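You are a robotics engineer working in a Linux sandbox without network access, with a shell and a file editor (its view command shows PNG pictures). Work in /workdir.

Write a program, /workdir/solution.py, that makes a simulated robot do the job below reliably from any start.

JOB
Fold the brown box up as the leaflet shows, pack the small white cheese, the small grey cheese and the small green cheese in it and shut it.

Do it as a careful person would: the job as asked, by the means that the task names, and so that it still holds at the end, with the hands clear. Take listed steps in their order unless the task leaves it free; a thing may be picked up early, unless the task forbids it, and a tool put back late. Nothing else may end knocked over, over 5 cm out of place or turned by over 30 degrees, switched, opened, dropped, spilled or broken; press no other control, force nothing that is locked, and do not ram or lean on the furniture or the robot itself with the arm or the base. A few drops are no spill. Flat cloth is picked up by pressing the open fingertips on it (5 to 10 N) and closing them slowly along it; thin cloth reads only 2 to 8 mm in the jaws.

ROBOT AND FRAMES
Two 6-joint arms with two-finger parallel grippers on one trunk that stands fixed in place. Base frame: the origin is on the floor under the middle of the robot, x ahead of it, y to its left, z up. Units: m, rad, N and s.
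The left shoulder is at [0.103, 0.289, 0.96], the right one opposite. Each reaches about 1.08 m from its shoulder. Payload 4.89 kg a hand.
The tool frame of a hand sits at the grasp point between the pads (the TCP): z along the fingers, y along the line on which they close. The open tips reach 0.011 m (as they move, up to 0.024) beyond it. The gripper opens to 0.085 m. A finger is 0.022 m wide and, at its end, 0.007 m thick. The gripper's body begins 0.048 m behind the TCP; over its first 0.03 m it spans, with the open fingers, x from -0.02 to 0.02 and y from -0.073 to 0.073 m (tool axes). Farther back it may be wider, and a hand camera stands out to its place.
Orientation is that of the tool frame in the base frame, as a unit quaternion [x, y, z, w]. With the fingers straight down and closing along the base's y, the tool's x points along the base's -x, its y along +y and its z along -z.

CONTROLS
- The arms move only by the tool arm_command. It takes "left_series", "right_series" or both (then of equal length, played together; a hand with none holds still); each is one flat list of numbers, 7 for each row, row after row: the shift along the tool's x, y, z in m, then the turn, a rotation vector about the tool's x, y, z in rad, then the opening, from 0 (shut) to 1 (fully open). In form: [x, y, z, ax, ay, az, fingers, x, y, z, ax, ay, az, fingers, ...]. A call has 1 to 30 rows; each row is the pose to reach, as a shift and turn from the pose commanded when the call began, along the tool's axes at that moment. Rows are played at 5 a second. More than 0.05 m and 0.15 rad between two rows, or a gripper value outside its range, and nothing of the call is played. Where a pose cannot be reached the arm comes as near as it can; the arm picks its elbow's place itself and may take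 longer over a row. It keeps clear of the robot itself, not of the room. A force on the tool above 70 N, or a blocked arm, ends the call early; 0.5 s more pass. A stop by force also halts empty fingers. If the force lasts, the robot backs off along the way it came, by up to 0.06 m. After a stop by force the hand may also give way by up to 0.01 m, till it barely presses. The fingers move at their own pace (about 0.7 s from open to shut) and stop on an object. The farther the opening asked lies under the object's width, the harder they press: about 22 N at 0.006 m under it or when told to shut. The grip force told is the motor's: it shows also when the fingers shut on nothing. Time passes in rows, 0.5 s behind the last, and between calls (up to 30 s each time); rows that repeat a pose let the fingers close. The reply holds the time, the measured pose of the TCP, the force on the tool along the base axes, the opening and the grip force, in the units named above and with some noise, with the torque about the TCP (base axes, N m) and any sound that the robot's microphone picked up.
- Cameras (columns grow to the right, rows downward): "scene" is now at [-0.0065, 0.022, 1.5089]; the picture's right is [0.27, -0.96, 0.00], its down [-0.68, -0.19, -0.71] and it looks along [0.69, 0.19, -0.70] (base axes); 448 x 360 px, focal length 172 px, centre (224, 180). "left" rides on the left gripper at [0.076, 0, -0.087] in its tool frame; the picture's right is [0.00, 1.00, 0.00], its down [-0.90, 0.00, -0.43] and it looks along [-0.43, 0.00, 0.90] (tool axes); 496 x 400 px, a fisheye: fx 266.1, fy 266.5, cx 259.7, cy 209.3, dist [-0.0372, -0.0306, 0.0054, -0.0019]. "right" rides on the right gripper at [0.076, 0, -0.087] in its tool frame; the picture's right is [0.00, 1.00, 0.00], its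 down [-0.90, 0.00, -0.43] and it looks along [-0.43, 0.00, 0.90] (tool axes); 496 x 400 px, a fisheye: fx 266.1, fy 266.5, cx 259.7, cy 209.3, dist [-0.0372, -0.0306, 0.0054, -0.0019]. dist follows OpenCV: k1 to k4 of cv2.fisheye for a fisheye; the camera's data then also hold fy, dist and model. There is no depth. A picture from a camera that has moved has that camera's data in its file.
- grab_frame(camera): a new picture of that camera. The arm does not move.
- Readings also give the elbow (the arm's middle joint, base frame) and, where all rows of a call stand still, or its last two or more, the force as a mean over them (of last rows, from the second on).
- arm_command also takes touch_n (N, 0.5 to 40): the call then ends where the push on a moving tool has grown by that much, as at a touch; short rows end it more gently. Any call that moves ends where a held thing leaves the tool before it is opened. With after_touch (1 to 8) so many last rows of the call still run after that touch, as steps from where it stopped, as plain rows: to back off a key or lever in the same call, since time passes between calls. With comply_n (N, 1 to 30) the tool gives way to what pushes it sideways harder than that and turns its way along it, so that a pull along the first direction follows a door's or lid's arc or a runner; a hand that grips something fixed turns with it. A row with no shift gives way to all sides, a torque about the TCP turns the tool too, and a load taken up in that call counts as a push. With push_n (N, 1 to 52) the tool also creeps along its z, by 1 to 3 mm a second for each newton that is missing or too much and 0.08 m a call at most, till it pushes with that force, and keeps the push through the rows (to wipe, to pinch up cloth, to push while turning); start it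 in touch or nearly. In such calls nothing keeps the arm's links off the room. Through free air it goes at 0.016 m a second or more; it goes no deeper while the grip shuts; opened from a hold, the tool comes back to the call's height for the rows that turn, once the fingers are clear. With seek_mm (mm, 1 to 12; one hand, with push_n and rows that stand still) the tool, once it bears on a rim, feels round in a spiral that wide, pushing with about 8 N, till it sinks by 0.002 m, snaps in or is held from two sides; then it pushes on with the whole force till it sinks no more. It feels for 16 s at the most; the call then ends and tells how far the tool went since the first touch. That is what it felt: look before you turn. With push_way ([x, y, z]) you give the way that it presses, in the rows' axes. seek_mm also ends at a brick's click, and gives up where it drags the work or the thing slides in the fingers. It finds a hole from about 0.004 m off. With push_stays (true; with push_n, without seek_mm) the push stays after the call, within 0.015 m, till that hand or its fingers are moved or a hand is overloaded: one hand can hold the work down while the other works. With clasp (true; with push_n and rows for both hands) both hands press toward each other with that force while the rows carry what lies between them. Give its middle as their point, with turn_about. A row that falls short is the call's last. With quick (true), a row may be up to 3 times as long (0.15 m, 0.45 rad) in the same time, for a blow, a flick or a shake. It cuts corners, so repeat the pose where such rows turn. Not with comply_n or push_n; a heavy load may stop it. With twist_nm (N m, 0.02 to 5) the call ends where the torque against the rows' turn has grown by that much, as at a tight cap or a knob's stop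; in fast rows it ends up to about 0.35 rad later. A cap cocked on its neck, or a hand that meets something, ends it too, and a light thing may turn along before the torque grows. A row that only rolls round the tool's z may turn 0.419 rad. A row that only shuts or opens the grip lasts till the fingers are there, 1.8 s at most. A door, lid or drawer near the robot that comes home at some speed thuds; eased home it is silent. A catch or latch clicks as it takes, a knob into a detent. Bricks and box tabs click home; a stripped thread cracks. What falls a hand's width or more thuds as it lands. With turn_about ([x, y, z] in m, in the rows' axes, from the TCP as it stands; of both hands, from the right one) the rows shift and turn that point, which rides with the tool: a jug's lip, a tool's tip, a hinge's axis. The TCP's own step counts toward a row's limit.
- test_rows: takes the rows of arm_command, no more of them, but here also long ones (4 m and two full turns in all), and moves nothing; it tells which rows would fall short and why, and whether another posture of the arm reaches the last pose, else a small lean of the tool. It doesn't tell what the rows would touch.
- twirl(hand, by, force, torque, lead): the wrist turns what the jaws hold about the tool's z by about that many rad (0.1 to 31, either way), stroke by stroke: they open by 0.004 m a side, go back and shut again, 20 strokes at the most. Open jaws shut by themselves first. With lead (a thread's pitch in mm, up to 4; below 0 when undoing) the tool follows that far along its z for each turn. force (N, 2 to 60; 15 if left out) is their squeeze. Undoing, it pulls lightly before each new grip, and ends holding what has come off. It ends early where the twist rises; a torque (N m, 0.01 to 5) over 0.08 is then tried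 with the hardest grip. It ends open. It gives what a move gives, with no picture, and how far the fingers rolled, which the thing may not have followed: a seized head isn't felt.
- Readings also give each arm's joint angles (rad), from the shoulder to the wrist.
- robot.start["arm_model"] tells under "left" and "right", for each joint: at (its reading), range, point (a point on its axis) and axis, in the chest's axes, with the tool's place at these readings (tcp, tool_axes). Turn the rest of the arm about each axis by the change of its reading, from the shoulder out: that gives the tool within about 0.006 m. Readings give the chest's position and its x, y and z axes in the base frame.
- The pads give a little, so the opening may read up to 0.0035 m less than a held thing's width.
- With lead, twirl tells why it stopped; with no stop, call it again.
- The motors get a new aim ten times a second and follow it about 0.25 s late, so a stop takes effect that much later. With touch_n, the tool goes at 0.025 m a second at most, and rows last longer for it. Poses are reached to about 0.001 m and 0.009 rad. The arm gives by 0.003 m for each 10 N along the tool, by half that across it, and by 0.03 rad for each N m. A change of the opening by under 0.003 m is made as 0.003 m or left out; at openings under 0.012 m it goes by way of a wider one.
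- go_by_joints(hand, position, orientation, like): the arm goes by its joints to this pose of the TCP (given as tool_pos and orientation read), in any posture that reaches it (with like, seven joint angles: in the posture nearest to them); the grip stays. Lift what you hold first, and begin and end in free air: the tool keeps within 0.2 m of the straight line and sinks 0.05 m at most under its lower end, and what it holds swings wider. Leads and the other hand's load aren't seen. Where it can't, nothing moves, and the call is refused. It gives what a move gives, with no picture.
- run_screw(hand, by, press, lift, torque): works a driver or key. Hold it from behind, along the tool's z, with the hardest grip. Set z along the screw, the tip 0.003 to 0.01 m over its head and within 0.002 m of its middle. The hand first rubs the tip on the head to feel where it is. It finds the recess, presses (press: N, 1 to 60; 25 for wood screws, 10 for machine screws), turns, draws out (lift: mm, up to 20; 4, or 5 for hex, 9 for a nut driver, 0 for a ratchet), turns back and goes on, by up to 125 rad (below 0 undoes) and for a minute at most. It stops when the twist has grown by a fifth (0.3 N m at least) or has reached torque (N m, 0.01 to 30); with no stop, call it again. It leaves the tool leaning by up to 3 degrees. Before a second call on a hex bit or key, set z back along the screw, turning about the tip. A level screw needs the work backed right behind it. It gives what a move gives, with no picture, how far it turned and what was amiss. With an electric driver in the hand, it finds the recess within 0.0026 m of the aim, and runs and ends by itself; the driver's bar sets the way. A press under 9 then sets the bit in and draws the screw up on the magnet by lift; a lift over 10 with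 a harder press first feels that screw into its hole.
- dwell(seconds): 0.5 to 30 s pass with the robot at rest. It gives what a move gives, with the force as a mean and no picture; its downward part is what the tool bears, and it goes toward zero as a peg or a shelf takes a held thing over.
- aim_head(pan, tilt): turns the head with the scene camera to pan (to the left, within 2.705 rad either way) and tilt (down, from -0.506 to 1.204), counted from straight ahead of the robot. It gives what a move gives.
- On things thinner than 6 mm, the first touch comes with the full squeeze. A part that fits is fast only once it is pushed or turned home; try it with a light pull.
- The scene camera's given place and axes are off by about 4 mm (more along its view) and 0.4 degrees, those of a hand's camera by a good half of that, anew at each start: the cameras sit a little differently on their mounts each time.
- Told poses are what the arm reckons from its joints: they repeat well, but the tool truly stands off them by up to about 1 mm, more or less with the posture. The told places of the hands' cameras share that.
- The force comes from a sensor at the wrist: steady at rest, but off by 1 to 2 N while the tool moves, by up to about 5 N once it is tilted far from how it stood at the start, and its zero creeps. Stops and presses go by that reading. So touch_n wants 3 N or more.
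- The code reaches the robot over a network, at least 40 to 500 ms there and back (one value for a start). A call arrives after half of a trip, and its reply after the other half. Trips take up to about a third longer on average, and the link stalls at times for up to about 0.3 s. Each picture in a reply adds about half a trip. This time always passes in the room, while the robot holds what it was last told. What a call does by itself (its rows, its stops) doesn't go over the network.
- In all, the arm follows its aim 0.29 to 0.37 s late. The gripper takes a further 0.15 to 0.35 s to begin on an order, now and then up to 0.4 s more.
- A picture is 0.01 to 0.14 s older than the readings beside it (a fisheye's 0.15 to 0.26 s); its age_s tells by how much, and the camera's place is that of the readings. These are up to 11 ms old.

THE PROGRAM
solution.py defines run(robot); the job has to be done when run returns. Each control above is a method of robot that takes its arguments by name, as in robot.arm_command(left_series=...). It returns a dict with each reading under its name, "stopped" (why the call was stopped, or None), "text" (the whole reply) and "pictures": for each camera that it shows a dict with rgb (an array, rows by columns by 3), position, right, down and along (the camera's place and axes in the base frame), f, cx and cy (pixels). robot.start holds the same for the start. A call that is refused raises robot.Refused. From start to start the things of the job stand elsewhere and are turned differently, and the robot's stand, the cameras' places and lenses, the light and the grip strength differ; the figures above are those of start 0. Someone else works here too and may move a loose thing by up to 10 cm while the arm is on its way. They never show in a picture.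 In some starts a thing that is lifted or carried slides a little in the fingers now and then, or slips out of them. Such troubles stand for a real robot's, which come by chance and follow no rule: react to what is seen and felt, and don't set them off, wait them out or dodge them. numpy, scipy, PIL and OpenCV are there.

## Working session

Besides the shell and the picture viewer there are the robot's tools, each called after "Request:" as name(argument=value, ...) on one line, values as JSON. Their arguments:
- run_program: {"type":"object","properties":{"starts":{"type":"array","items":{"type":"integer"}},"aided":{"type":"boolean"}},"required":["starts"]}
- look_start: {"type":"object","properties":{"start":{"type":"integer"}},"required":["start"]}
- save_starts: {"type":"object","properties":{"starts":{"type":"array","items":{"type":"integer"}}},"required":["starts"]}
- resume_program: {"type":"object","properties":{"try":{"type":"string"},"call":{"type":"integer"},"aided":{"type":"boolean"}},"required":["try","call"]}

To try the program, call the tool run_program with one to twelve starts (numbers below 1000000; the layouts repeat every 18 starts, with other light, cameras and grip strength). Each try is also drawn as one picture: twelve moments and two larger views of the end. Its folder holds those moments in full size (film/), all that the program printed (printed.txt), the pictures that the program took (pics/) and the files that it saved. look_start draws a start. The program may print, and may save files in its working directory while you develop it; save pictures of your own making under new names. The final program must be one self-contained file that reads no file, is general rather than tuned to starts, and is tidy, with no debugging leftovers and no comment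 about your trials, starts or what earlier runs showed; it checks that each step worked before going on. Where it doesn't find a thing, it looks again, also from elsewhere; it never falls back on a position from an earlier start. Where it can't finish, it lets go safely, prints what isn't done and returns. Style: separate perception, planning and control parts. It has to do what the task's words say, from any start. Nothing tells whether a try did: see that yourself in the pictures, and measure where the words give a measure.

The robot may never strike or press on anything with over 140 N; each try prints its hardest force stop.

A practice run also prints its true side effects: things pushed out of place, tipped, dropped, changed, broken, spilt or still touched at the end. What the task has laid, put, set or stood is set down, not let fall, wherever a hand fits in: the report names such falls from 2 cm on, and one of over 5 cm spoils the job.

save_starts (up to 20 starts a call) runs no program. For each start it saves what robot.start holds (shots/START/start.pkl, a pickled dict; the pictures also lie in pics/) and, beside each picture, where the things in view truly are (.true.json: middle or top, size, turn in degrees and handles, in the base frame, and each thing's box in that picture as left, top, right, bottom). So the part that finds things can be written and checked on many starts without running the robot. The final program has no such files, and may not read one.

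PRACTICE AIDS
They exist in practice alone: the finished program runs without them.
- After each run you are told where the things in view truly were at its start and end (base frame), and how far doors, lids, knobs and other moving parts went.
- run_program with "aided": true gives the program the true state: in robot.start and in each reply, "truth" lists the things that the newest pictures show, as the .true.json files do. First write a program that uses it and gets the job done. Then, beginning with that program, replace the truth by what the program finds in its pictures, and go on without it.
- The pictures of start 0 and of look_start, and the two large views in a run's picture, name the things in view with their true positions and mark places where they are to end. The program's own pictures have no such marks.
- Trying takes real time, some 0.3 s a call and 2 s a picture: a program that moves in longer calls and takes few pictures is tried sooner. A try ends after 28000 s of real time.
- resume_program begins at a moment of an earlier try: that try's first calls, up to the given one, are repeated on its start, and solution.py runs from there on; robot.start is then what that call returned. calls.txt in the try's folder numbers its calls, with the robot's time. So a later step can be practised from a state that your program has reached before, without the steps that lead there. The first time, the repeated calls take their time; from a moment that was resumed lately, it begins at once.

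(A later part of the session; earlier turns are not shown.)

View /workdir/view/a.png

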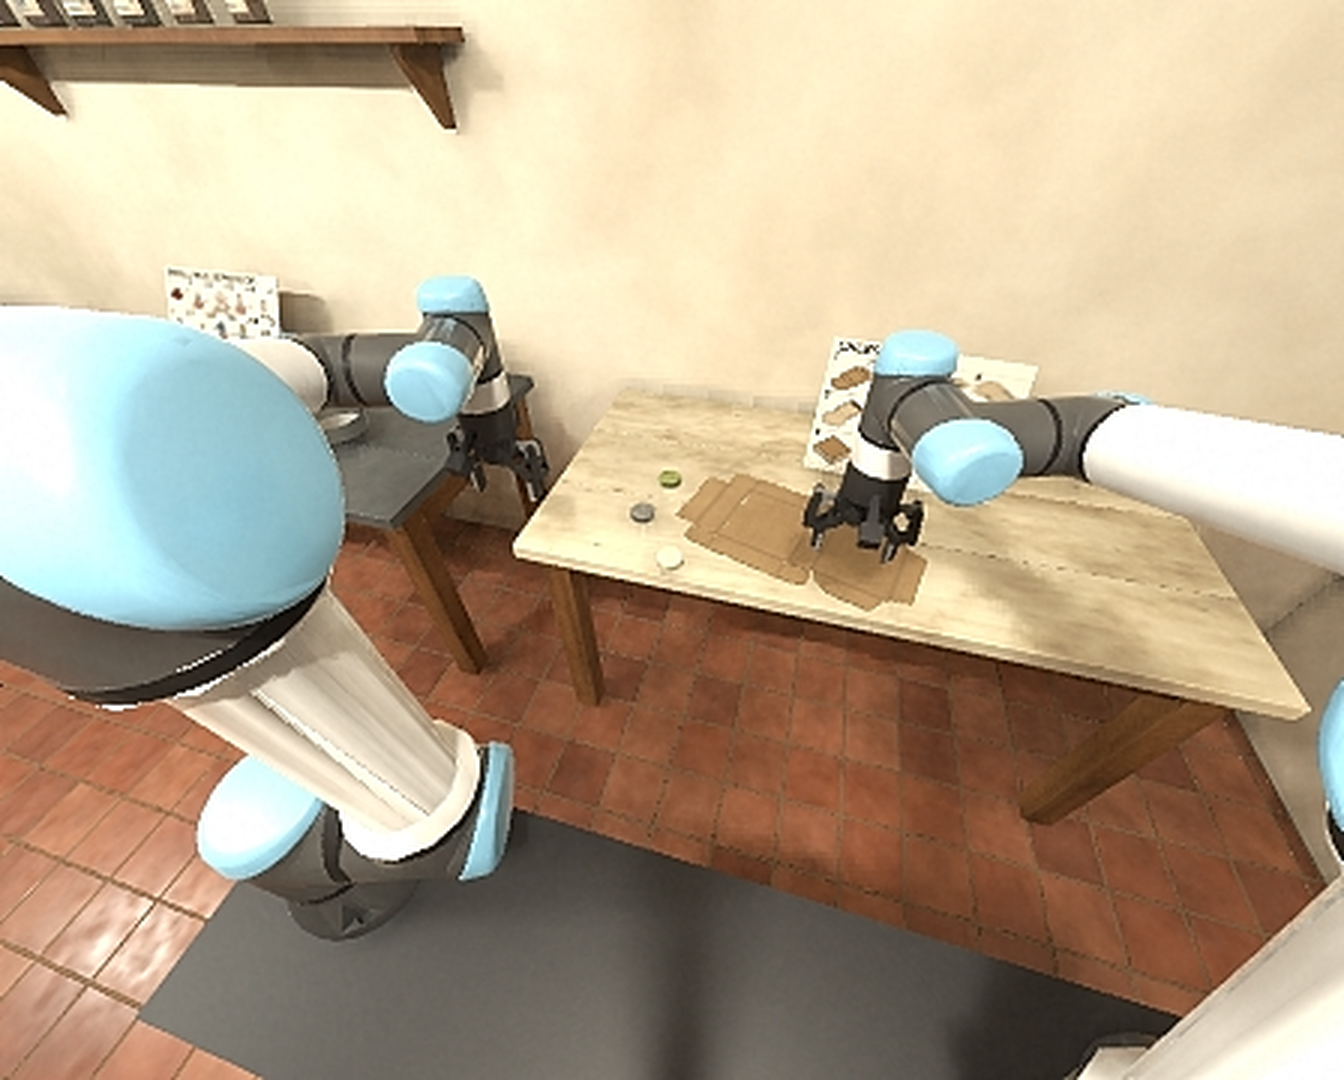

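View /workdir/view/b.png

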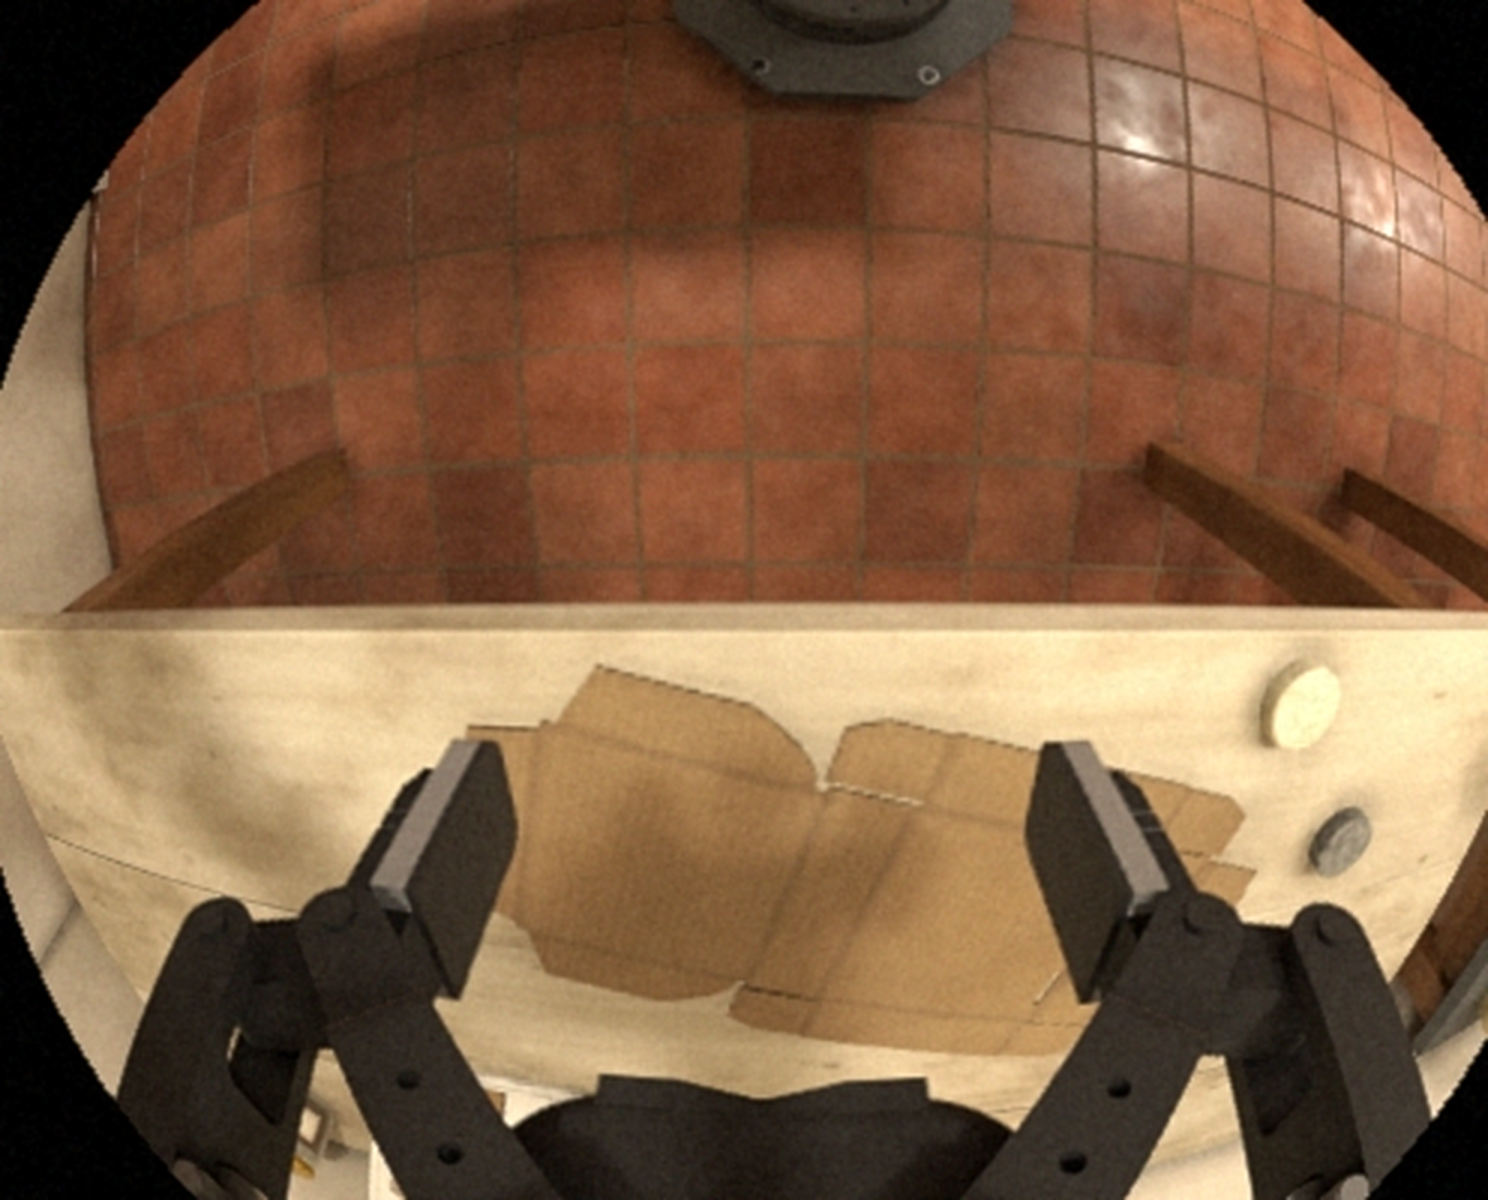

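```bash
cd /workdir; python3 -c "
from PIL import Image
for k in range(2):
    M=Image.new('RGB',(3*600,3*420))
    for i in range(9):
        im=Image.open(f'shots/{k*9+i}/pics/000_scene.png').crop((120,80,420,290)).resize((600,420),Image.LANCZOS)
        M.paste(im,((i%3)*600,(i//3)*420))
    M.save(f'view/m{k}.png')
"
python3 - <<'E'
import json,glob
for s in (1,8,13):
    th={}
    for f in glob.glob(f'/workdir/shots/{s}/pics/*.true.json'):
        for t in json.load(open(f))['things']: th[t['name']]=t
    print(s)
    for n,t in th.items():
        t.pop('box',0); print(t)
E
```

```text
1
{'name': 'brown box', 'centre': [0.817, -0.061, 0.741], 'size': [0.173, 0.163, 0.003], 'yaw': -175.0, 'tilt': 0, 'foot_top_z': [0.74, 0.743]}
{'name': 'small white cheese', 'centre': [0.675, 0.325, 0.749], 'size': [0.054, 0.054, 0.018], 'yaw': 68.0, 'tilt': 0, 'foot_top_z': [0.74, 0.758]}
{'name': 'brown box inside', 'top': [0.818, -0.063, 0.743], 'size': [0.146, 0.126], 'yaw': -175.0}
{'name': 'small grey cheese', 'centre': [0.921, 0.363, 0.749], 'size': [0.054, 0.054, 0.018], 'yaw': 90.0, 'tilt': 0, 'foot_top_z': [0.74, 0.758]}
{'name': 'small green cheese', 'centre': [0.927, 0.251, 0.749], 'size': [0.054, 0.054, 0.018], 'yaw': 88.0, 'tilt': 0, 'foot_top_z': [0.74, 0.758]}
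{'name': 'brown box right side', 'centre': [0.707, -0.071, 0.741], 'moves': 'turns', 'axis': [-0.09, 1.0, 0.0], 'pivot': [0.731, -0.069, 0.741], 'now': 0.0, 'shut_open': [90.0, 0.0]}
{'name': 'brown box right back ear', 'centre': [0.716, -0.176, 0.741], 'handles': [[0.722, -0.197, 0.741]], 'moves': 'turns', 'axis': [-1.0, -0.09, 0.0], 'pivot': [0.713, -0.149, 0.741], 'now': 0.0, 'shut_open': [90.0, 0.0]}
{'name': 'brown box right front ear', 'centre': [0.697, 0.036, 0.741], 'handles': [[0.7, 0.059, 0.741]], 'moves': 'turns', 'axis': [1.0, 0.09, 0.0], 'pivot': [0.699, 0.007, 0.741], 'now': -0.0, 'shut_open': [90.0, 0.0]}
{'name': 'brown box right lid wing', 'centre': [0.735, -0.279, 0.741], 'handles': [[0.722, -0.292, 0.741]], 'moves': 'turns', 'axis': [-0.09, 1.0, 0.0], 'pivot': [0.754, -0.275, 0.741], 'now': 0.0, 'shut_open': [90.0, 0.0]}
{'name': 'brown box inner wall', 'centre': [0.803, 0.1, 0.741], 'handles': [[0.802, 0.116, 0.741]], 'moves': 'turns', 'axis': [1.0, 0.09, 0.0], 'pivot': [0.805, 0.076, 0.741], 'now': 0.0, 'shut_open': [90.0, 0.0]}
{'name': 'brown box back wall', 'centre': [0.827, -0.167, 0.741], 'moves': 'turns', 'axis': [-1.0, -0.09, 0.0], 'pivot': [0.824, -0.142, 0.741], 'now': -0.0, 'shut_open': [90.0, 0.0]}
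{'name': 'brown box wall top', 'centre': [0.806, 0.073, 0.741], 'moves': 'turns', 'axis': [1.0, 0.09, 0.0], 'pivot': [0.806, 0.069, 0.741], 'now': -0.0, 'shut_open': [90.0, 0.0]}
{'name': 'brown box lid', 'centre': [0.835, -0.268, 0.741], 'moves': 'turns', 'axis': [-1.0, -0.09, 0.0], 'pivot': [0.829, -0.191, 0.741], 'now': 0.0, 'shut_open': [90.0, 0.0]}
{'name': 'brown box front wall', 'centre': [0.808, 0.045, 0.741], 'moves': 'turns', 'axis': [1.0, 0.09, 0.0], 'pivot': [0.81, 0.02, 0.741], 'now': -0.0, 'shut_open': [90.0, 0.0]}
8
{'name': 'brown box', 'centre': [0.849, -0.238, 0.741], 'size': [0.173, 0.163, 0.003], 'yaw': 13.0, 'tilt': 0, 'foot_top_z': [0.74, 0.743]}
{'name': 'small white cheese', 'centre': [0.877, 0.202, 0.749], 'size': [0.054, 0.054, 0.018], 'yaw': -86.0, 'tilt': 0, 'foot_top_z': [0.74, 0.758]}
{'name': 'brown box inside', 'top': [0.849, -0.236, 0.743], 'size': [0.146, 0.126], 'yaw': 13.0}
{'name': 'small grey cheese', 'centre': [0.998, 0.025, 0.749], 'size': [0.054, 0.054, 0.018], 'yaw': 175.0, 'tilt': 0, 'foot_top_z': [0.74, 0.758]}
{'name': 'small green cheese', 'centre': [0.991, 0.115, 0.749], 'size': [0.054, 0.054, 0.018], 'yaw': -33.0, 'tilt': 0, 'foot_top_z': [0.74, 0.758]}
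{'name': 'brown box lid flap', 'centre': [0.779, 0.058, 0.741], 'handles': [[0.776, 0.07, 0.741]], 'moves': 'turns', 'axis': [0.97, 0.23, 0.0], 'pivot': [0.784, 0.038, 0.741], 'now': 0.0, 'shut_open': [90.0, 0.0]}
{'name': 'brown box left side', 'centre': [0.741, -0.263, 0.741], 'moves': 'turns', 'axis': [-0.23, 0.97, 0.0], 'pivot': [0.765, -0.258, 0.741], 'now': 0.0, 'shut_open': [90.0, 0.0]}
{'name': 'brown box left back ear', 'centre': [0.717, -0.161, 0.741], 'handles': [[0.721, -0.138, 0.741]], 'moves': 'turns', 'axis': [0.97, 0.23, 0.0], 'pivot': [0.722, -0.188, 0.741], 'now': 0.0, 'shut_open': [90.0, 0.0]}
{'name': 'brown box left front ear', 'centre': [0.766, -0.368, 0.741], 'handles': [[0.781, -0.388, 0.741]], 'moves': 'turns', 'axis': [-0.97, -0.23, 0.0], 'pivot': [0.758, -0.34, 0.741], 'now': -0.0, 'shut_open': [90.0, 0.0]}
{'name': 'brown box left lid wing', 'centre': [0.702, -0.056, 0.741], 'handles': [[0.686, -0.049, 0.741]], 'moves': 'turns', 'axis': [-0.23, 0.97, 0.0], 'pivot': [0.721, -0.055, 0.741], 'now': 0.0, 'shut_open': [90.0, 0.0]}
{'name': 'brown box lid', 'centre': [0.801, -0.036, 0.741], 'moves': 'turns', 'axis': [0.97, 0.23, 0.0], 'pivot': [0.819, -0.111, 0.741], 'now': 0.0, 'shut_open': [90.0, 0.0]}
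{'name': 'brown box back wall', 'centre': [0.825, -0.134, 0.741], 'moves': 'turns', 'axis': [0.97, 0.23, 0.0], 'pivot': [0.83, -0.158, 0.741], 'now': -0.0, 'shut_open': [90.0, 0.0]}
{'name': 'brown box front wall', 'centre': [0.874, -0.341, 0.741], 'moves': 'turns', 'axis': [-0.97, -0.23, 0.0], 'pivot': [0.868, -0.317, 0.741], 'now': -0.0, 'shut_open': [90.0, 0.0]}
{'name': 'brown box wall top', 'centre': [0.88, -0.368, 0.741], 'moves': 'turns', 'axis': [-0.97, -0.23, 0.0], 'pivot': [0.879, -0.365, 0.741], 'now': -0.0, 'shut_open': [90.0, 0.0]}
{'name': 'brown box right lid wing', 'centre': [0.899, -0.01, 0.741], 'handles': [[0.91, 0.004, 0.741]], 'moves': 'turns', 'axis': [0.23, -0.97, 0.0], 'pivot': [0.881, -0.017, 0.741], 'now': 0.0, 'shut_open': [90.0, 0.0]}
{'name': 'brown box inner wall', 'centre': [0.886, -0.395, 0.741], 'handles': [[0.89, -0.411, 0.741]], 'moves': 'turns', 'axis': [-0.97, -0.23, 0.0], 'pivot': [0.881, -0.372, 0.741], 'now': 0.0, 'shut_open': [90.0, 0.0]}
13
{'name': 'brown box', 'centre': [0.748, -0.277, 0.741], 'size': [0.173, 0.163, 0.003], 'yaw': 180.0, 'tilt': 0, 'foot_top_z': [0.74, 0.743]}
{'name': 'small white cheese', 'centre': [0.677, -0.023, 0.749], 'size': [0.054, 0.054, 0.018], 'yaw': -141.0, 'tilt': 0, 'foot_top_z': [0.74, 0.758]}
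{'name': 'brown box inside', 'top': [0.748, -0.278, 0.743], 'size': [0.146, 0.126], 'yaw': 180.0}
{'name': 'small grey cheese', 'centre': [0.886, -0.037, 0.749], 'size': [0.054, 0.054, 0.018], 'yaw': 20.0, 'tilt': 0, 'foot_top_z': [0.74, 0.758]}
{'name': 'small green cheese', 'centre': [0.887, 0.104, 0.749], 'size': [0.054, 0.054, 0.018], 'yaw': 121.0, 'tilt': 0, 'foot_top_z': [0.74, 0.758]}
{'name': 'brown box right back ear', 'centre': [0.637, -0.382, 0.741], 'handles': [[0.641, -0.403, 0.741]], 'moves': 'turns', 'axis': [-1.0, 0.0, 0.0], 'pivot': [0.636, -0.355, 0.741], 'now': 0.0, 'shut_open': [90.0, 0.0]}
{'name': 'brown box right side', 'centre': [0.636, -0.277, 0.741], 'moves': 'turns', 'axis': [0.0, 1.0, 0.0], 'pivot': [0.661, -0.277, 0.741], 'now': 0.0, 'shut_open': [90.0, 0.0]}
{'name': 'brown box back wall', 'centre': [0.748, -0.383, 0.741], 'moves': 'turns', 'axis': [-1.0, 0.0, 0.0], 'pivot': [0.748, -0.358, 0.741], 'now': -0.0, 'shut_open': [90.0, 0.0]}
{'name': 'brown box right lid wing', 'centre': [0.646, -0.487, 0.741], 'handles': [[0.632, -0.498, 0.741]], 'moves': 'turns', 'axis': [0.0, 1.0, 0.0], 'pivot': [0.665, -0.484, 0.741], 'now': 0.0, 'shut_open': [90.0, 0.0]}
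{'name': 'brown box right front ear', 'centre': [0.637, -0.169, 0.741], 'handles': [[0.641, -0.146, 0.741]], 'moves': 'turns', 'axis': [1.0, 0.0, 0.0], 'pivot': [0.636, -0.198, 0.741], 'now': -0.0, 'shut_open': [90.0, 0.0]}
{'name': 'brown box lid', 'centre': [0.747, -0.484, 0.741], 'moves': 'turns', 'axis': [-1.0, 0.0, 0.0], 'pivot': [0.747, -0.407, 0.741], 'now': 0.0, 'shut_open': [90.0, 0.0]}
{'name': 'brown box front wall', 'centre': [0.748, -0.17, 0.741], 'moves': 'turns', 'axis': [1.0, 0.0, 0.0], 'pivot': [0.748, -0.195, 0.741], 'now': -0.0, 'shut_open': [90.0, 0.0]}
{'name': 'brown box left back ear', 'centre': [0.858, -0.383, 0.741], 'handles': [[0.849, -0.404, 0.741]], 'moves': 'turns', 'axis': [-1.0, 0.0, 0.0], 'pivot': [0.859, -0.355, 0.741], 'now': 0.0, 'shut_open': [90.0, 0.0]}
{'name': 'brown box left side', 'centre': [0.859, -0.277, 0.741], 'moves': 'turns', 'axis': [0.0, -1.0, 0.0], 'pivot': [0.834, -0.277, 0.741], 'now': 0.0, 'shut_open': [90.0, 0.0]}
{'name': 'brown box wall top', 'centre': [0.748, -0.143, 0.741], 'moves': 'turns', 'axis': [1.0, 0.0, 0.0], 'pivot': [0.748, -0.146, 0.741], 'now': -0.0, 'shut_open': [90.0, 0.0]}
{'name': 'brown box inner wall', 'centre': [0.748, -0.115, 0.741], 'handles': [[0.748, -0.099, 0.741]], 'moves': 'turns', 'axis': [1.0, 0.0, 0.0], 'pivot': [0.748, -0.139, 0.741], 'now': 0.0, 'shut_open': [90.0, 0.0]}
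```

View /workdir/view/m0.png

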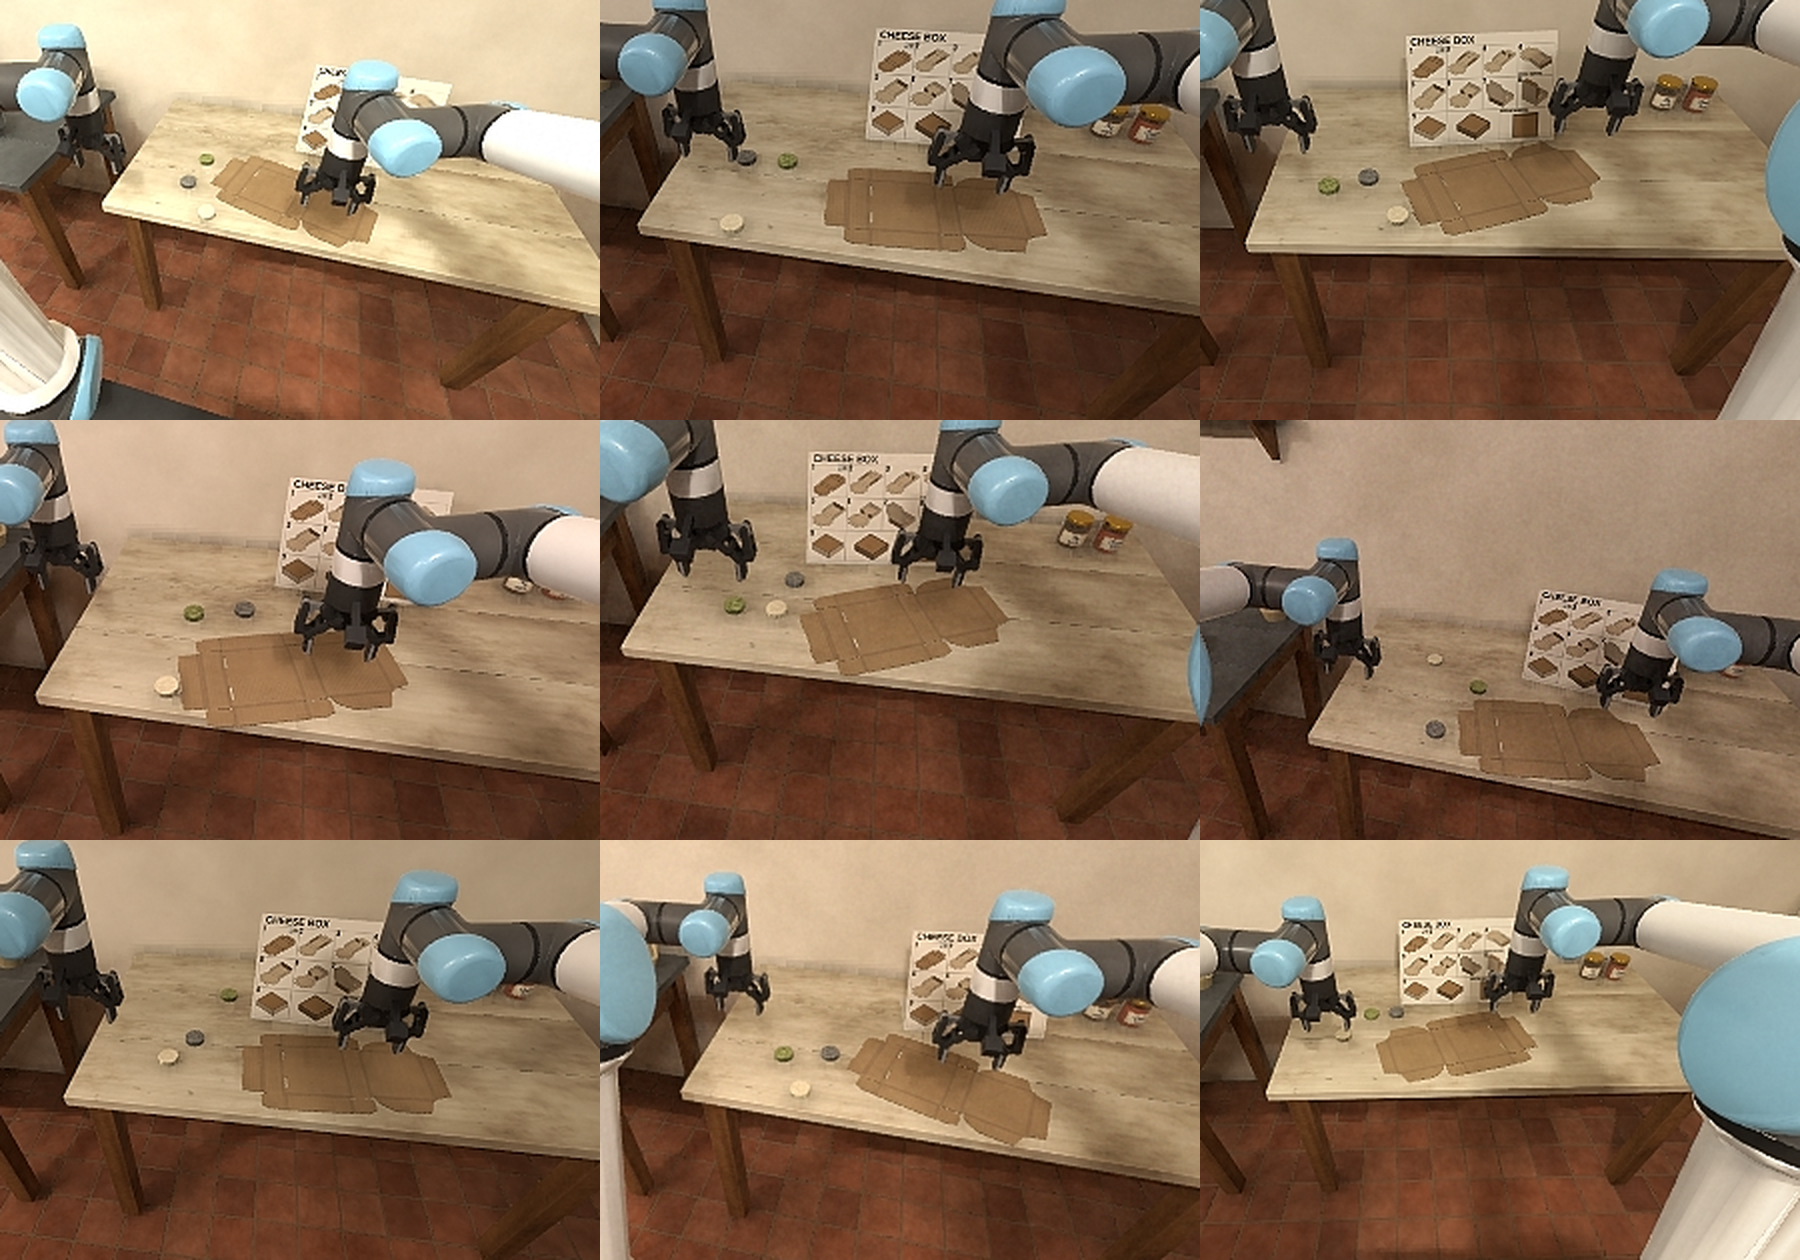

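View /workdir/view/m1.png

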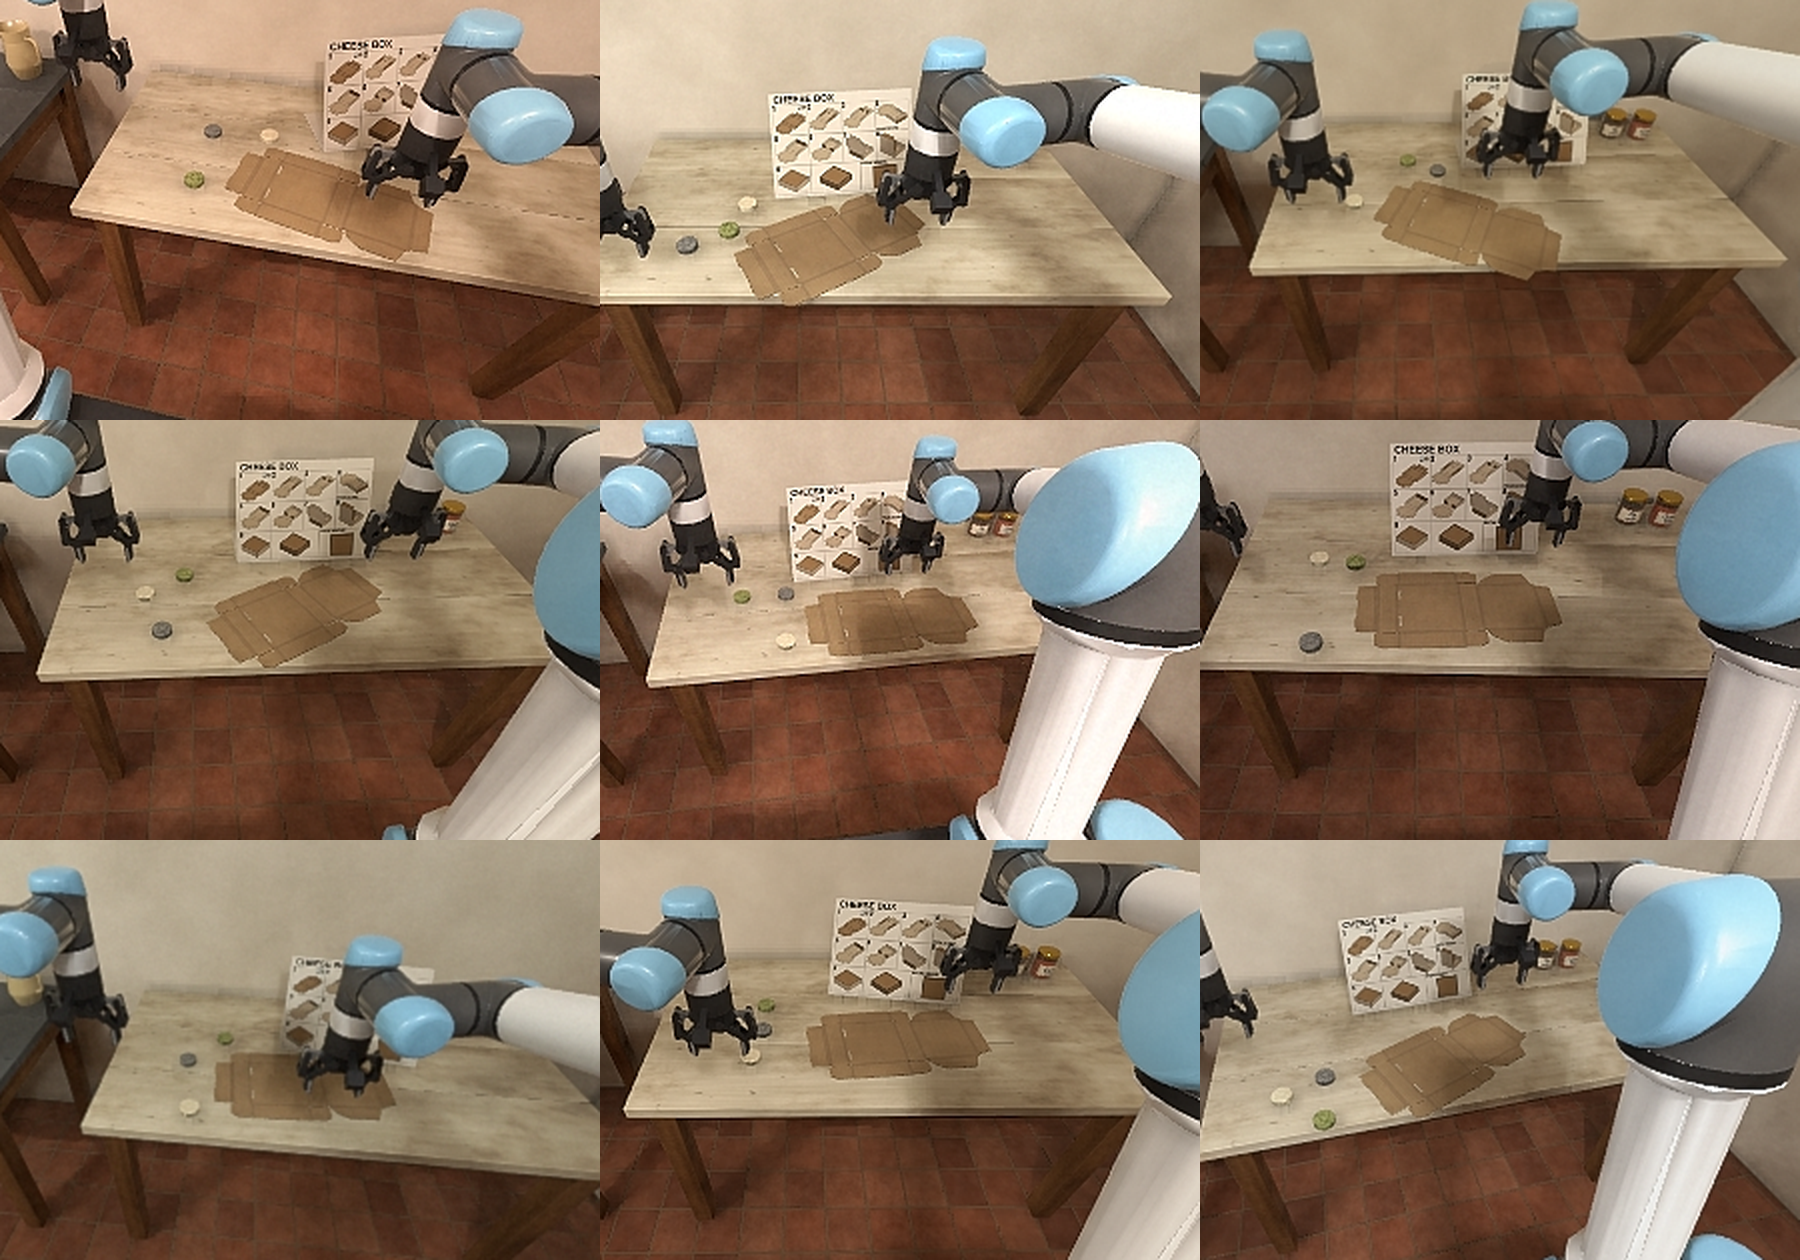

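```bash
cd /workdir; mkdir -p dev; cat > dev/base.py <<'E'
import numpy as np, cv2, json, pickle
from scipy.spatial.transform import Rotation as Rot, Slerp
def unit(v):
    v=np.asarray(v,float); return v/np.linalg.norm(v)
def frame(z,x):
    z=unit(z); x=np.asarray(x,float); x=unit(x-z*(x@z)); return np.column_stack([x,np.cross(z,x),z])
def frame_y(z,y):
    z=unit(z); y=np.asarray(y,float); y=unit(y-z*(y@z)); return np.column_stack([np.cross(y,z),y,z])
class Rig:
    def __init__(s,robot):
        s.r=robot; s.last=robot.start; s.cmd={}; s.open={}
        for h in ('left','right'):
            s.sync(h); s.open[h]=min(1,s.last[h+'_finger_gap']/0.085)
    def meas(s,h):
        return np.array(s.last[h+'_tool_pos']),Rot.from_quat(s.last[h+'_orientation']).as_matrix()
    def sync(s,h): s.cmd[h]=s.meas(h)
    def move(s,h,p,R=None,g=None,step=0.045,turn=0.14,**kw):
        p0,R0=s.cmd[h]; R=R0 if R is None else R; p=np.asarray(p,float)
        g=s.open[h] if g is None else g
        rv=Rot.from_matrix(R0.T@R).as_rotvec()
        n=max(1,int(np.ceil(max(np.linalg.norm(p-p0)/step,np.linalg.norm(rv)/turn))))
        poses=[(p0+(p-p0)*k/n,R0@Rot.from_rotvec(rv*k/n).as_matrix(),g) for k in range(1,n+1)]
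        return s.play({h:poses},**kw)
    def play(s,series,**kw):
        n=max(len(v) for v in series.values())
        for i in range(0,n,30):
            args={}
            for h,poses in series.items():
                poses=(poses+[poses[-1]]*(n-len(poses)))[i:i+30]
                p0,R0=s.cmd[h]; rows=[]
                for p,R,g in poses:
                    rows+=[*(R0.T@(p-p0)),*Rot.from_matrix(R0.T@R).as_rotvec(),g]
                args[h+'_series']=[float(x) for x in rows]
                s.cmd[h]=poses[-1][:2]; s.open[h]=poses[-1][2]
            s.last=s.r.arm_command(**args,**kw)
            if s.last['stopped']:
                print('STOPPED',s.last['stopped'])
                for h in series: s.sync(h)
                break
        return s.last
E
cat > dev/t1.py <<'E'
def run(robot):
    g=Rig(robot)
    def look(h,cam,along,up):
        # camera axes in tool frame
        Rc=np.column_stack([[0,1,0],[-0.9028,0,-0.43],[-0.43,0,0.9028]])
        a=unit(along); d=-np.asarray(up,float); d=unit(d-a*(d@a)); W=np.column_stack([np.cross(d,a),d,a])
        R=W@Rc.T; R=Rot.from_matrix(R).as_matrix()
        p=np.asarray(cam)-R@[0.076,0,-0.087]
        r=g.move(h,p,R); print(p,r['text'], list(r['pictures']))
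        r=robot.grab_frame(camera=h); print(r['text'])
    look('right',[0.75,-0.27,1.05],[1,0,-0.8],[0,0,-1])
    look('right',[0.88,-0.27,0.98],[1,0,-0.6],[0,0,-1])
    look('right',[0.94,-0.2,0.95],[1,0,-0.5],[0,0,-1])
    look('right',[0.94,-0.35,0.95],[1,0,-0.5],[0,0,-1])
    print([k for k in dir(robot) if not k.startswith('_')])
E
python3 - <<'E'
import pickle,numpy as np
d=pickle.load(open('/workdir/shots/2/start.pkl','rb'))['pictures']['scene']
def bp(u,v,z):
    r=d['along']+d['right']*(u-d['cx'])/d['f']+d['down']*(v-d['cy'])/d['f']
    return d['position']+r*(z-d['position'][2])/r[2]
for u,v in [(1408,146),(1555,140),(1665,110),(1700,110),(1248,245),(1790,250),(1310,90),(1690,90)]:
    print(bp((u-1200)/2+120,v/2+80,0.74))
E
```

```text
[1.03111293 0.03166447 0.74      ]
[ 1.07345391 -0.40742721  0.74      ]
[ 1.25050283 -0.80270001  0.74      ]
[ 1.25375271 -0.9170868   0.74      ]
[0.64036584 0.39063367 0.74      ]
[ 0.66076776 -0.85296256  0.74      ]
[1.34544936 0.38209664 0.74      ]
[ 1.38303991 -0.94098508  0.74      ]
```

```bash
cd /workdir; cat > dev/t1.py <<'E'
def run(robot):
    g=Rig(robot)
    def look(h,cam,along,up):
        Rc=np.column_stack([[0,1,0],[-0.9028,0,-0.43],[-0.43,0,0.9028]])
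        a=unit(along); d=-np.asarray(up,float); d=unit(d-a*(d@a)); W=np.column_stack([np.cross(d,a),d,a])
        R=W@Rc.T; R=Rot.from_matrix(R).as_matrix()
        p=np.asarray(cam)-R@[0.076,0,-0.087]
        r=g.move(h,p,R); print(p,r['text'], list(r['pictures']))
    look('right',[0.80,-0.21,1.02],[1,0,-0.15],[0,0,-1])
    for y in (-0.05,-0.14,-0.23,-0.32):
        for z in (1.0,0.92,0.85):
            look('right',[0.90+(z-0.85)*0.25-(y+0.05)*0.09,y,z],[1,0,-0.1],[0,0,-1])
    r=robot.grab_frame(camera='right'); print(r)
    print([k for k in dir(robot) if not k.startswith('_')])
E
cat dev/base.py dev/t1.py > solution.py
```

```text
(no output)
```

Request:
run_program(starts=[2], aided=true)

```text
start 2: the program ran to its end; ended at 19 s after 14 calls; force stops 0; side effects: none; picture: runs/002_start2/film.png
truly, at the start (base frame, m): brown box middle [0.837, -0.155, 0.741], turned -162.0 degrees; small white cheese middle [0.724, 0.049, 0.749], turned 84.0 degrees; brown box inside top [0.837, -0.157, 0.743], turned -162.0 degrees; small grey cheese middle [0.865, 0.132, 0.749], turned -65.0 degrees; small green cheese middle [0.829, 0.232, 0.749], turned -26.0 degrees; brown box right back ear middle [0.765, -0.291, 0.741], turned to 0.0 degrees (shut 90.0, open 0.0); brown box right side middle [0.731, -0.19, 0.741], turned to 0.0 degrees (shut 90.0, open 0.0); brown box right lid wing middle [0.808, -0.387, 0.741], turned to 0.0 degrees (shut 90.0, open 0.0); brown box back wall middle [0.87, -0.256, 0.741], turned to -0.0 degrees (shut 90.0, open 0.0); brown box right front ear middle [0.698, -0.088, 0.741], turned to -0.0 degrees (shut 90.0, open 0.0); brown box lid middle [0.902, -0.352, 0.741], turned to 0.0 degrees (shut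 90.0, open 0.0); brown box front wall middle [0.803, -0.054, 0.741], turned to -0.0 degrees (shut 90.0, open 0.0); brown box inner wall middle [0.786, -0.002, 0.741], turned to 0.0 degrees (shut 90.0, open 0.0); brown box wall top middle [0.795, -0.028, 0.741], turned to -0.0 degrees (shut 90.0, open 0.0); brown box lid flap middle [0.933, -0.444, 0.741], turned to 0.0 degrees (shut 90.0, open 0.0); brown box left back ear middle [0.976, -0.221, 0.741], turned to 0.0 degrees (shut 90.0, open 0.0)
truly, at the end (base frame, m): brown box middle [0.837, -0.155, 0.741], turned -162.0 degrees; small white cheese middle [0.724, 0.049, 0.749], turned 84.0 degrees; brown box inside top [0.837, -0.157, 0.743], turned -162.0 degrees; small grey cheese middle [0.865, 0.132, 0.749], turned -65.0 degrees; small green cheese middle [0.829, 0.232, 0.749], turned -26.0 degrees; brown box left lid wing middle [0.999, -0.323, 0.741], turned to 0.0 degrees (shut 90.0, open 0.0); box leaflet middle [1.122, -0.176, 0.873], turned -85.0 degrees; brown box left back ear middle [0.976, -0.221, 0.741], turned to 0.0 degrees (shut 90.0, open 0.0); brown box lid middle [0.902, -0.352, 0.741], turned to 0.0 degrees (shut 90.0, open 0.0); brown box lid flap middle [0.933, -0.444, 0.741], turned to 0.0 degrees (shut 90.0, open 0.0); brown box back wall middle [0.87, -0.256, 0.741], turned to -0.0 degrees (shut 90.0, open 0.0); brown box left side middle [0.942, -0.12, 0.741], turned to 0.0 degrees (shut 90.0, open 0.0); brown box right lid wing middle [0.808, -0.387, 0.741], turned to 0.0 degrees (shut 90.0, open 0.0); brown box right back ear middle [0.765, -0.291, 0.741], turned to 0.0 degrees (shut 90.0, open 0.0); brown box left front ear middle [0.908, -0.018, 0.741], turned to -0.0 degrees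 (shut 90.0, open 0.0); brown box right side middle [0.731, -0.19, 0.741], turned to 0.0 degrees (shut 90.0, open 0.0)
truly, parts that move: brown box right back ear turns from 90 (shut) to 0 (open) degrees: 0 at the start, 0 to 0 on the way, 0 at the end; brown box right side turns from 90 (shut) to 0 (open) degrees: 0 at the start, 0 to 0 on the way, 0 at the end; brown box right lid wing turns from 90 (shut) to 0 (open) degrees: 0 at the start, 0 to 0 on the way, 0 at the end; brown box back wall turns from 90 (shut) to 0 (open) degrees: -0 at the start, -0 to -0 on the way, -0 at the end; brown box right front ear turns from 90 (shut) to 0 (open) degrees: -0 at the start, -0 to -0 on the way, -0 at the end; brown box lid turns from 90 (shut) to 0 (open) degrees: 0 at the start, 0 to 0 on the way, 0 at the end; brown box front wall turns from 90 (shut) to 0 (open) degrees: -0 at the start, -0 to -0 on the way, -0 at the end; brown box inner wall turns from 90 (shut) to 0 (open) degrees: 0 at the start, 0 to 0 on the way, 0 at the end
.0], 'pivot': [0.926, -0.424, 0.741], 'now': 0.0, 'shut_open': [90.0, 0.0]}, {'name': 'brown box back wall', 'centre': [0.87, -0.256, 0.741], 'moves': 'turns', 'axis': [-0.95, -0.32, 0.0], 'pivot': [0.863, -0.233, 0.741], 'now': -0.0, 'shut_open': [90.0, 0.0]}, {'name': 'brown box left side', 'centre': [0.942, -0.12, 0.741], 'moves': 'turns', 'axis': [0.32, -0.95, 0.0], 'pivot': [0.919, -0.128, 0.741], 'now': 0.0, 'shut_open': [90.0, 0.0]}, {'name': 'brown box right lid wing', 'centre': [0.808, -0.387, 0.741], 'handles': [[0.798, -0.402, 0.741]], 'moves': 'turns', 'axis': [-0.32, 0.95, 0.0], 'pivot': [0.825, -0.378, 0.741], 'now': 0.0, 'shut_open': [90.0, 0.0]}, {'name': 'brown box right back ear', 'centre': [0.765, -0.291, 0.741], 'handles':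 [[0.776, -0.309, 0.741]], 'moves': 'turns', 'axis': [-0.95, -0.32, 0.0], 'pivot': [0.756, -0.265, 0.741], 'now': 0.0, 'shut_open': [90.0, 0.0]}, {'name': 'brown box left front ear', 'centre': [0.908, -0.018, 0.741], 'handles': [[0.892, 0.0, 0.741]], 'moves': 'turns', 'axis': [0.95, 0.32, 0.0], 'pivot': [0.918, -0.046, 0.741], 'now': -0.0, 'shut_open': [90.0, 0.0]}, {'name': 'brown box right side', 'centre': [0.731, -0.19, 0.741], 'moves': 'turns', 'axis': [-0.32, 0.95, 0.0], 'pivot': [0.755, -0.183, 0.741], 'now': 0.0, 'shut_open': [90.0, 0.0]}], 'pictures': {'right': {'position': array([ 0.925 , -0.3197,  0.8502]), 'right': array([0.0019, 1.    , 0.0012]), 'down': array([ 0.1011, -0.0014,  0.9949]), 'along': array([ 0.9949, -0.0017, -0.1011]), 'f': 266.1, 'cx': 259.7, 'cy': 209.3, 'fy': 266.5, 'dist': array([-0.0372, -0.0306,  0.0054, -0.0019]), 'model': 'fisheye', 'age_s': 0.185, 'rgb': array([[[0, 2, 0],
        [0, 0, 0],
        [1, 0, 1],
        ...,
        [0, 0, 0],
        [1, 0, 0],
        [4, 3, 3]],

       [[3, 5, 3],
        [2, 3, 2],
        [0, 1, 0],
        ...,
        [0, 0, 0],
        [1, 0, 0],
        [2, 3, 2]],

       [[0, 0, 0],
        [0, 0, 0],
        [0, 0, 0],
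        ...,
        [2, 3, 3],
        [3, 2, 2],
        [2, 2, 1]],

       ...,

       [[0, 0, 0],
        [2, 3, 0],
        [0, 0, 0],
        ...,
        [0, 0, 0],
        [0, 0, 0],
        [0, 0, 0]],

       [[0, 0, 0],
        [0, 0, 0],
        [0, 0, 0],
        ...,
        [0, 0, 0],
        [1, 0, 1],
        [4, 2, 1]],

       [[0, 1, 0],
        [2, 2, 2],
        [0, 0, 0],
        ...,
        [0, 0, 1],
        [5, 3, 5],
        [2, 2, 3]]], shape=(400, 496, 3), dtype=uint8)}}}
['Refused', 'start']
```

```bash
cd /workdir; ls runs/002_start2 runs/002_start2/*/ | head -100; head -c 3000 runs/002_start2/printed.txt; cat runs/002_start2/calls.txt | cut -c1-200
```

```text
runs/002_start2:
calls.txt
film
film.png
pics
printed.txt
solution.py

runs/002_start2/film/:
00_0s.png
01_0s.png
02_5s.png
03_5s.png
04_5s.png
05_11s.png
06_11s.png
07_17s.png
08_17s.png
09_17s.png
10_19s.png
11_19s.png

runs/002_start2/pics/:
000_left.json
000_left.png
000_right.json
000_right.png
000_scene.json
000_scene.png
017_right.json
017_right.png
[ 0.91462469 -0.21        1.034359  ] clock: 2.2
left_tool_pos: [0.6098, 0.2478, 1.0439]
left_orientation: [0.0, 1.0, 0.0, 0.0]
left_ft_force: [0.0, 0.0, 0.2]
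left_moment: [0.0, 0.0, 0.0]
left_finger_gap: 0.0852
left_finger_force: 0.1
left_joint angles: [0.068, 0.188, 0.0, 1.618, 1.806, 1.571, 0.068]
left_elbow: [0.1391, 0.4079, 1.3782]
right_tool_pos: [0.9144, -0.2099, 1.0346]
right_orientation: [0.0, 0.884, 0.0, 0.467]
right_ft_force: [-2.1, -1.0, -1.3]
right_moment: [0.19, -0.28, 0.15]
right_finger_gap: 0.0852
right_finger_force: 0.1
right_joint angles: [0.115, 0.709, 0.0, 1.377, 3.054, 1.665, 0.065]
right_elbow: [0.3341, -0.3811, 1.283]
right joints allow a turn about the tool's z of: [2.967, -2.967]
chest position: [0.0002, -0.0, 0.9601]
chest axes: [[1.0, 0.0001, 0.0], [-0.0001, 1.0, 0.0], [0.0, 0.0, 1.0]]
head pan, tilt: [0.028, 0.763] []
[ 1.05127938 -0.05        1.01998131] clock: 4.1
left_tool_pos: [0.6102, 0.2479, 1.0436]
left_orientation: [0.0, 1.0, 0.0, 0.0]
left_ft_force: [-0.2, -0.2, 0.2]
left_moment: [0.04, -0.02, -0.01]
left_finger_gap: 0.0852
left_finger_force: 0.1
left_joint angles: [0.068, 0.188, 0.0, 1.618, 1.806, 1.571, 0.068]
left_elbow: [0.1391, 0.4079, 1.3782]
right_tool_pos: [1.0516, -0.0496, 1.019]
right_orientation: [0.001, 0.873, -0.001, 0.488]
right_ft_force: [-1.0, -0.3, -1.9]
right_moment: [0.11, -0.22, 0.05]
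right_finger_gap: 0.0852
right_finger_force: 0.0
right_joint angles: [0.286, 1.323, 0.0, 0.253, 2.576, 1.817, 0.154]
right_elbow: [0.4531, -0.2971, 1.064]
right joints allow a turn about the tool's z of: [2.793, -3.142]
chest position: [0.0004, -0.0001, 0.9601]
chest axes: [[1.0, 0.0001, -0.0002], [-0.0001, 1.0, 0.0], [0.0002, 0.0, 1.0]]
head pan, tilt: [0.028, 0.763] []
[ 1.03127938 -0.05        0.93998131] clock: 5.3
left_tool_pos: [0.6099, 0.2475, 1.0438]
left_orientation: [0.0, 1.0, 0.0, -0.001]
left_ft_force: [-0.6, -0.1, 0.5]
left_moment: [0.04, -0.07, -0.02]
left_finger_gap: 0.0852
left_finger_force: 0.0
left_joint angles: [0.068, 0.188, 0.0, 1.618, 1.805, 1.571, 0.068]
left_elbow: [0.1391, 0.4079, 1.3771]
right_tool_pos: [1.0316, -0.0505, 0.9404]
right_orientation: [0.002, 0.871, -0.001, 0.491]
right_ft_force: [-1.0, -0.4, -1.1]
right_moment: [0.14, -0.15, 0.09]
right_finger_gap: 0.0852
right_finger_force: 0.1
right_joint angles: [0.293, 1.278, 0.0, 0.557, 2.841, 1.822, 0.157]
right_elbow: [0.4471, -0.2959, 1.0831]
right joints allow a turn about the tool's z of: [2.793, -3.142]
chest position: [0.0002, -0.0001, 0.9601]
chest axes: [[1.0, 0.0, 0.0], [0.0, 1.0, 0.0], [0.0, 0.0, 1.0]]
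head pan, tilt: [0.028, 0.763] []
[ 1.01377938 -0.05        0.86998131] clock: 6.5
left_tool_pos: [0.61, 0.2476, 1.0438]
left_orientation: [0.0, 1.0, 0.0, 0.0]
left_ft_force: [-0.2, 0.2, 0.6]
left_moment: [-0.02, 0.0, -0.02]
left_finger_gap: 0.0852
left_finger_force: 0.1
left_joint angles: [0.068, 0.188, 0.0, 1.618, 1.805, 1.571, 0.068]
left_elbow: [0.1391, 0.4079, 1.3771]
right_tool_pos: [1.014, -0.0505, 0.8699]
right_orie1 2.2 s arm_command
2 4.1 s arm_command
3 5.3 s arm_command
4 6.5 s arm_command
5 8.3 s arm_command
6 9.5 s arm_command
7 10.7 s arm_command
8 12.5 s arm_command
9 13.7 s arm_command
10 14.9 s arm_command
11 16.9 s arm_command
12 18.1 s arm_command
13 19.3 s arm_command
14 19.4 s grab_frame
```

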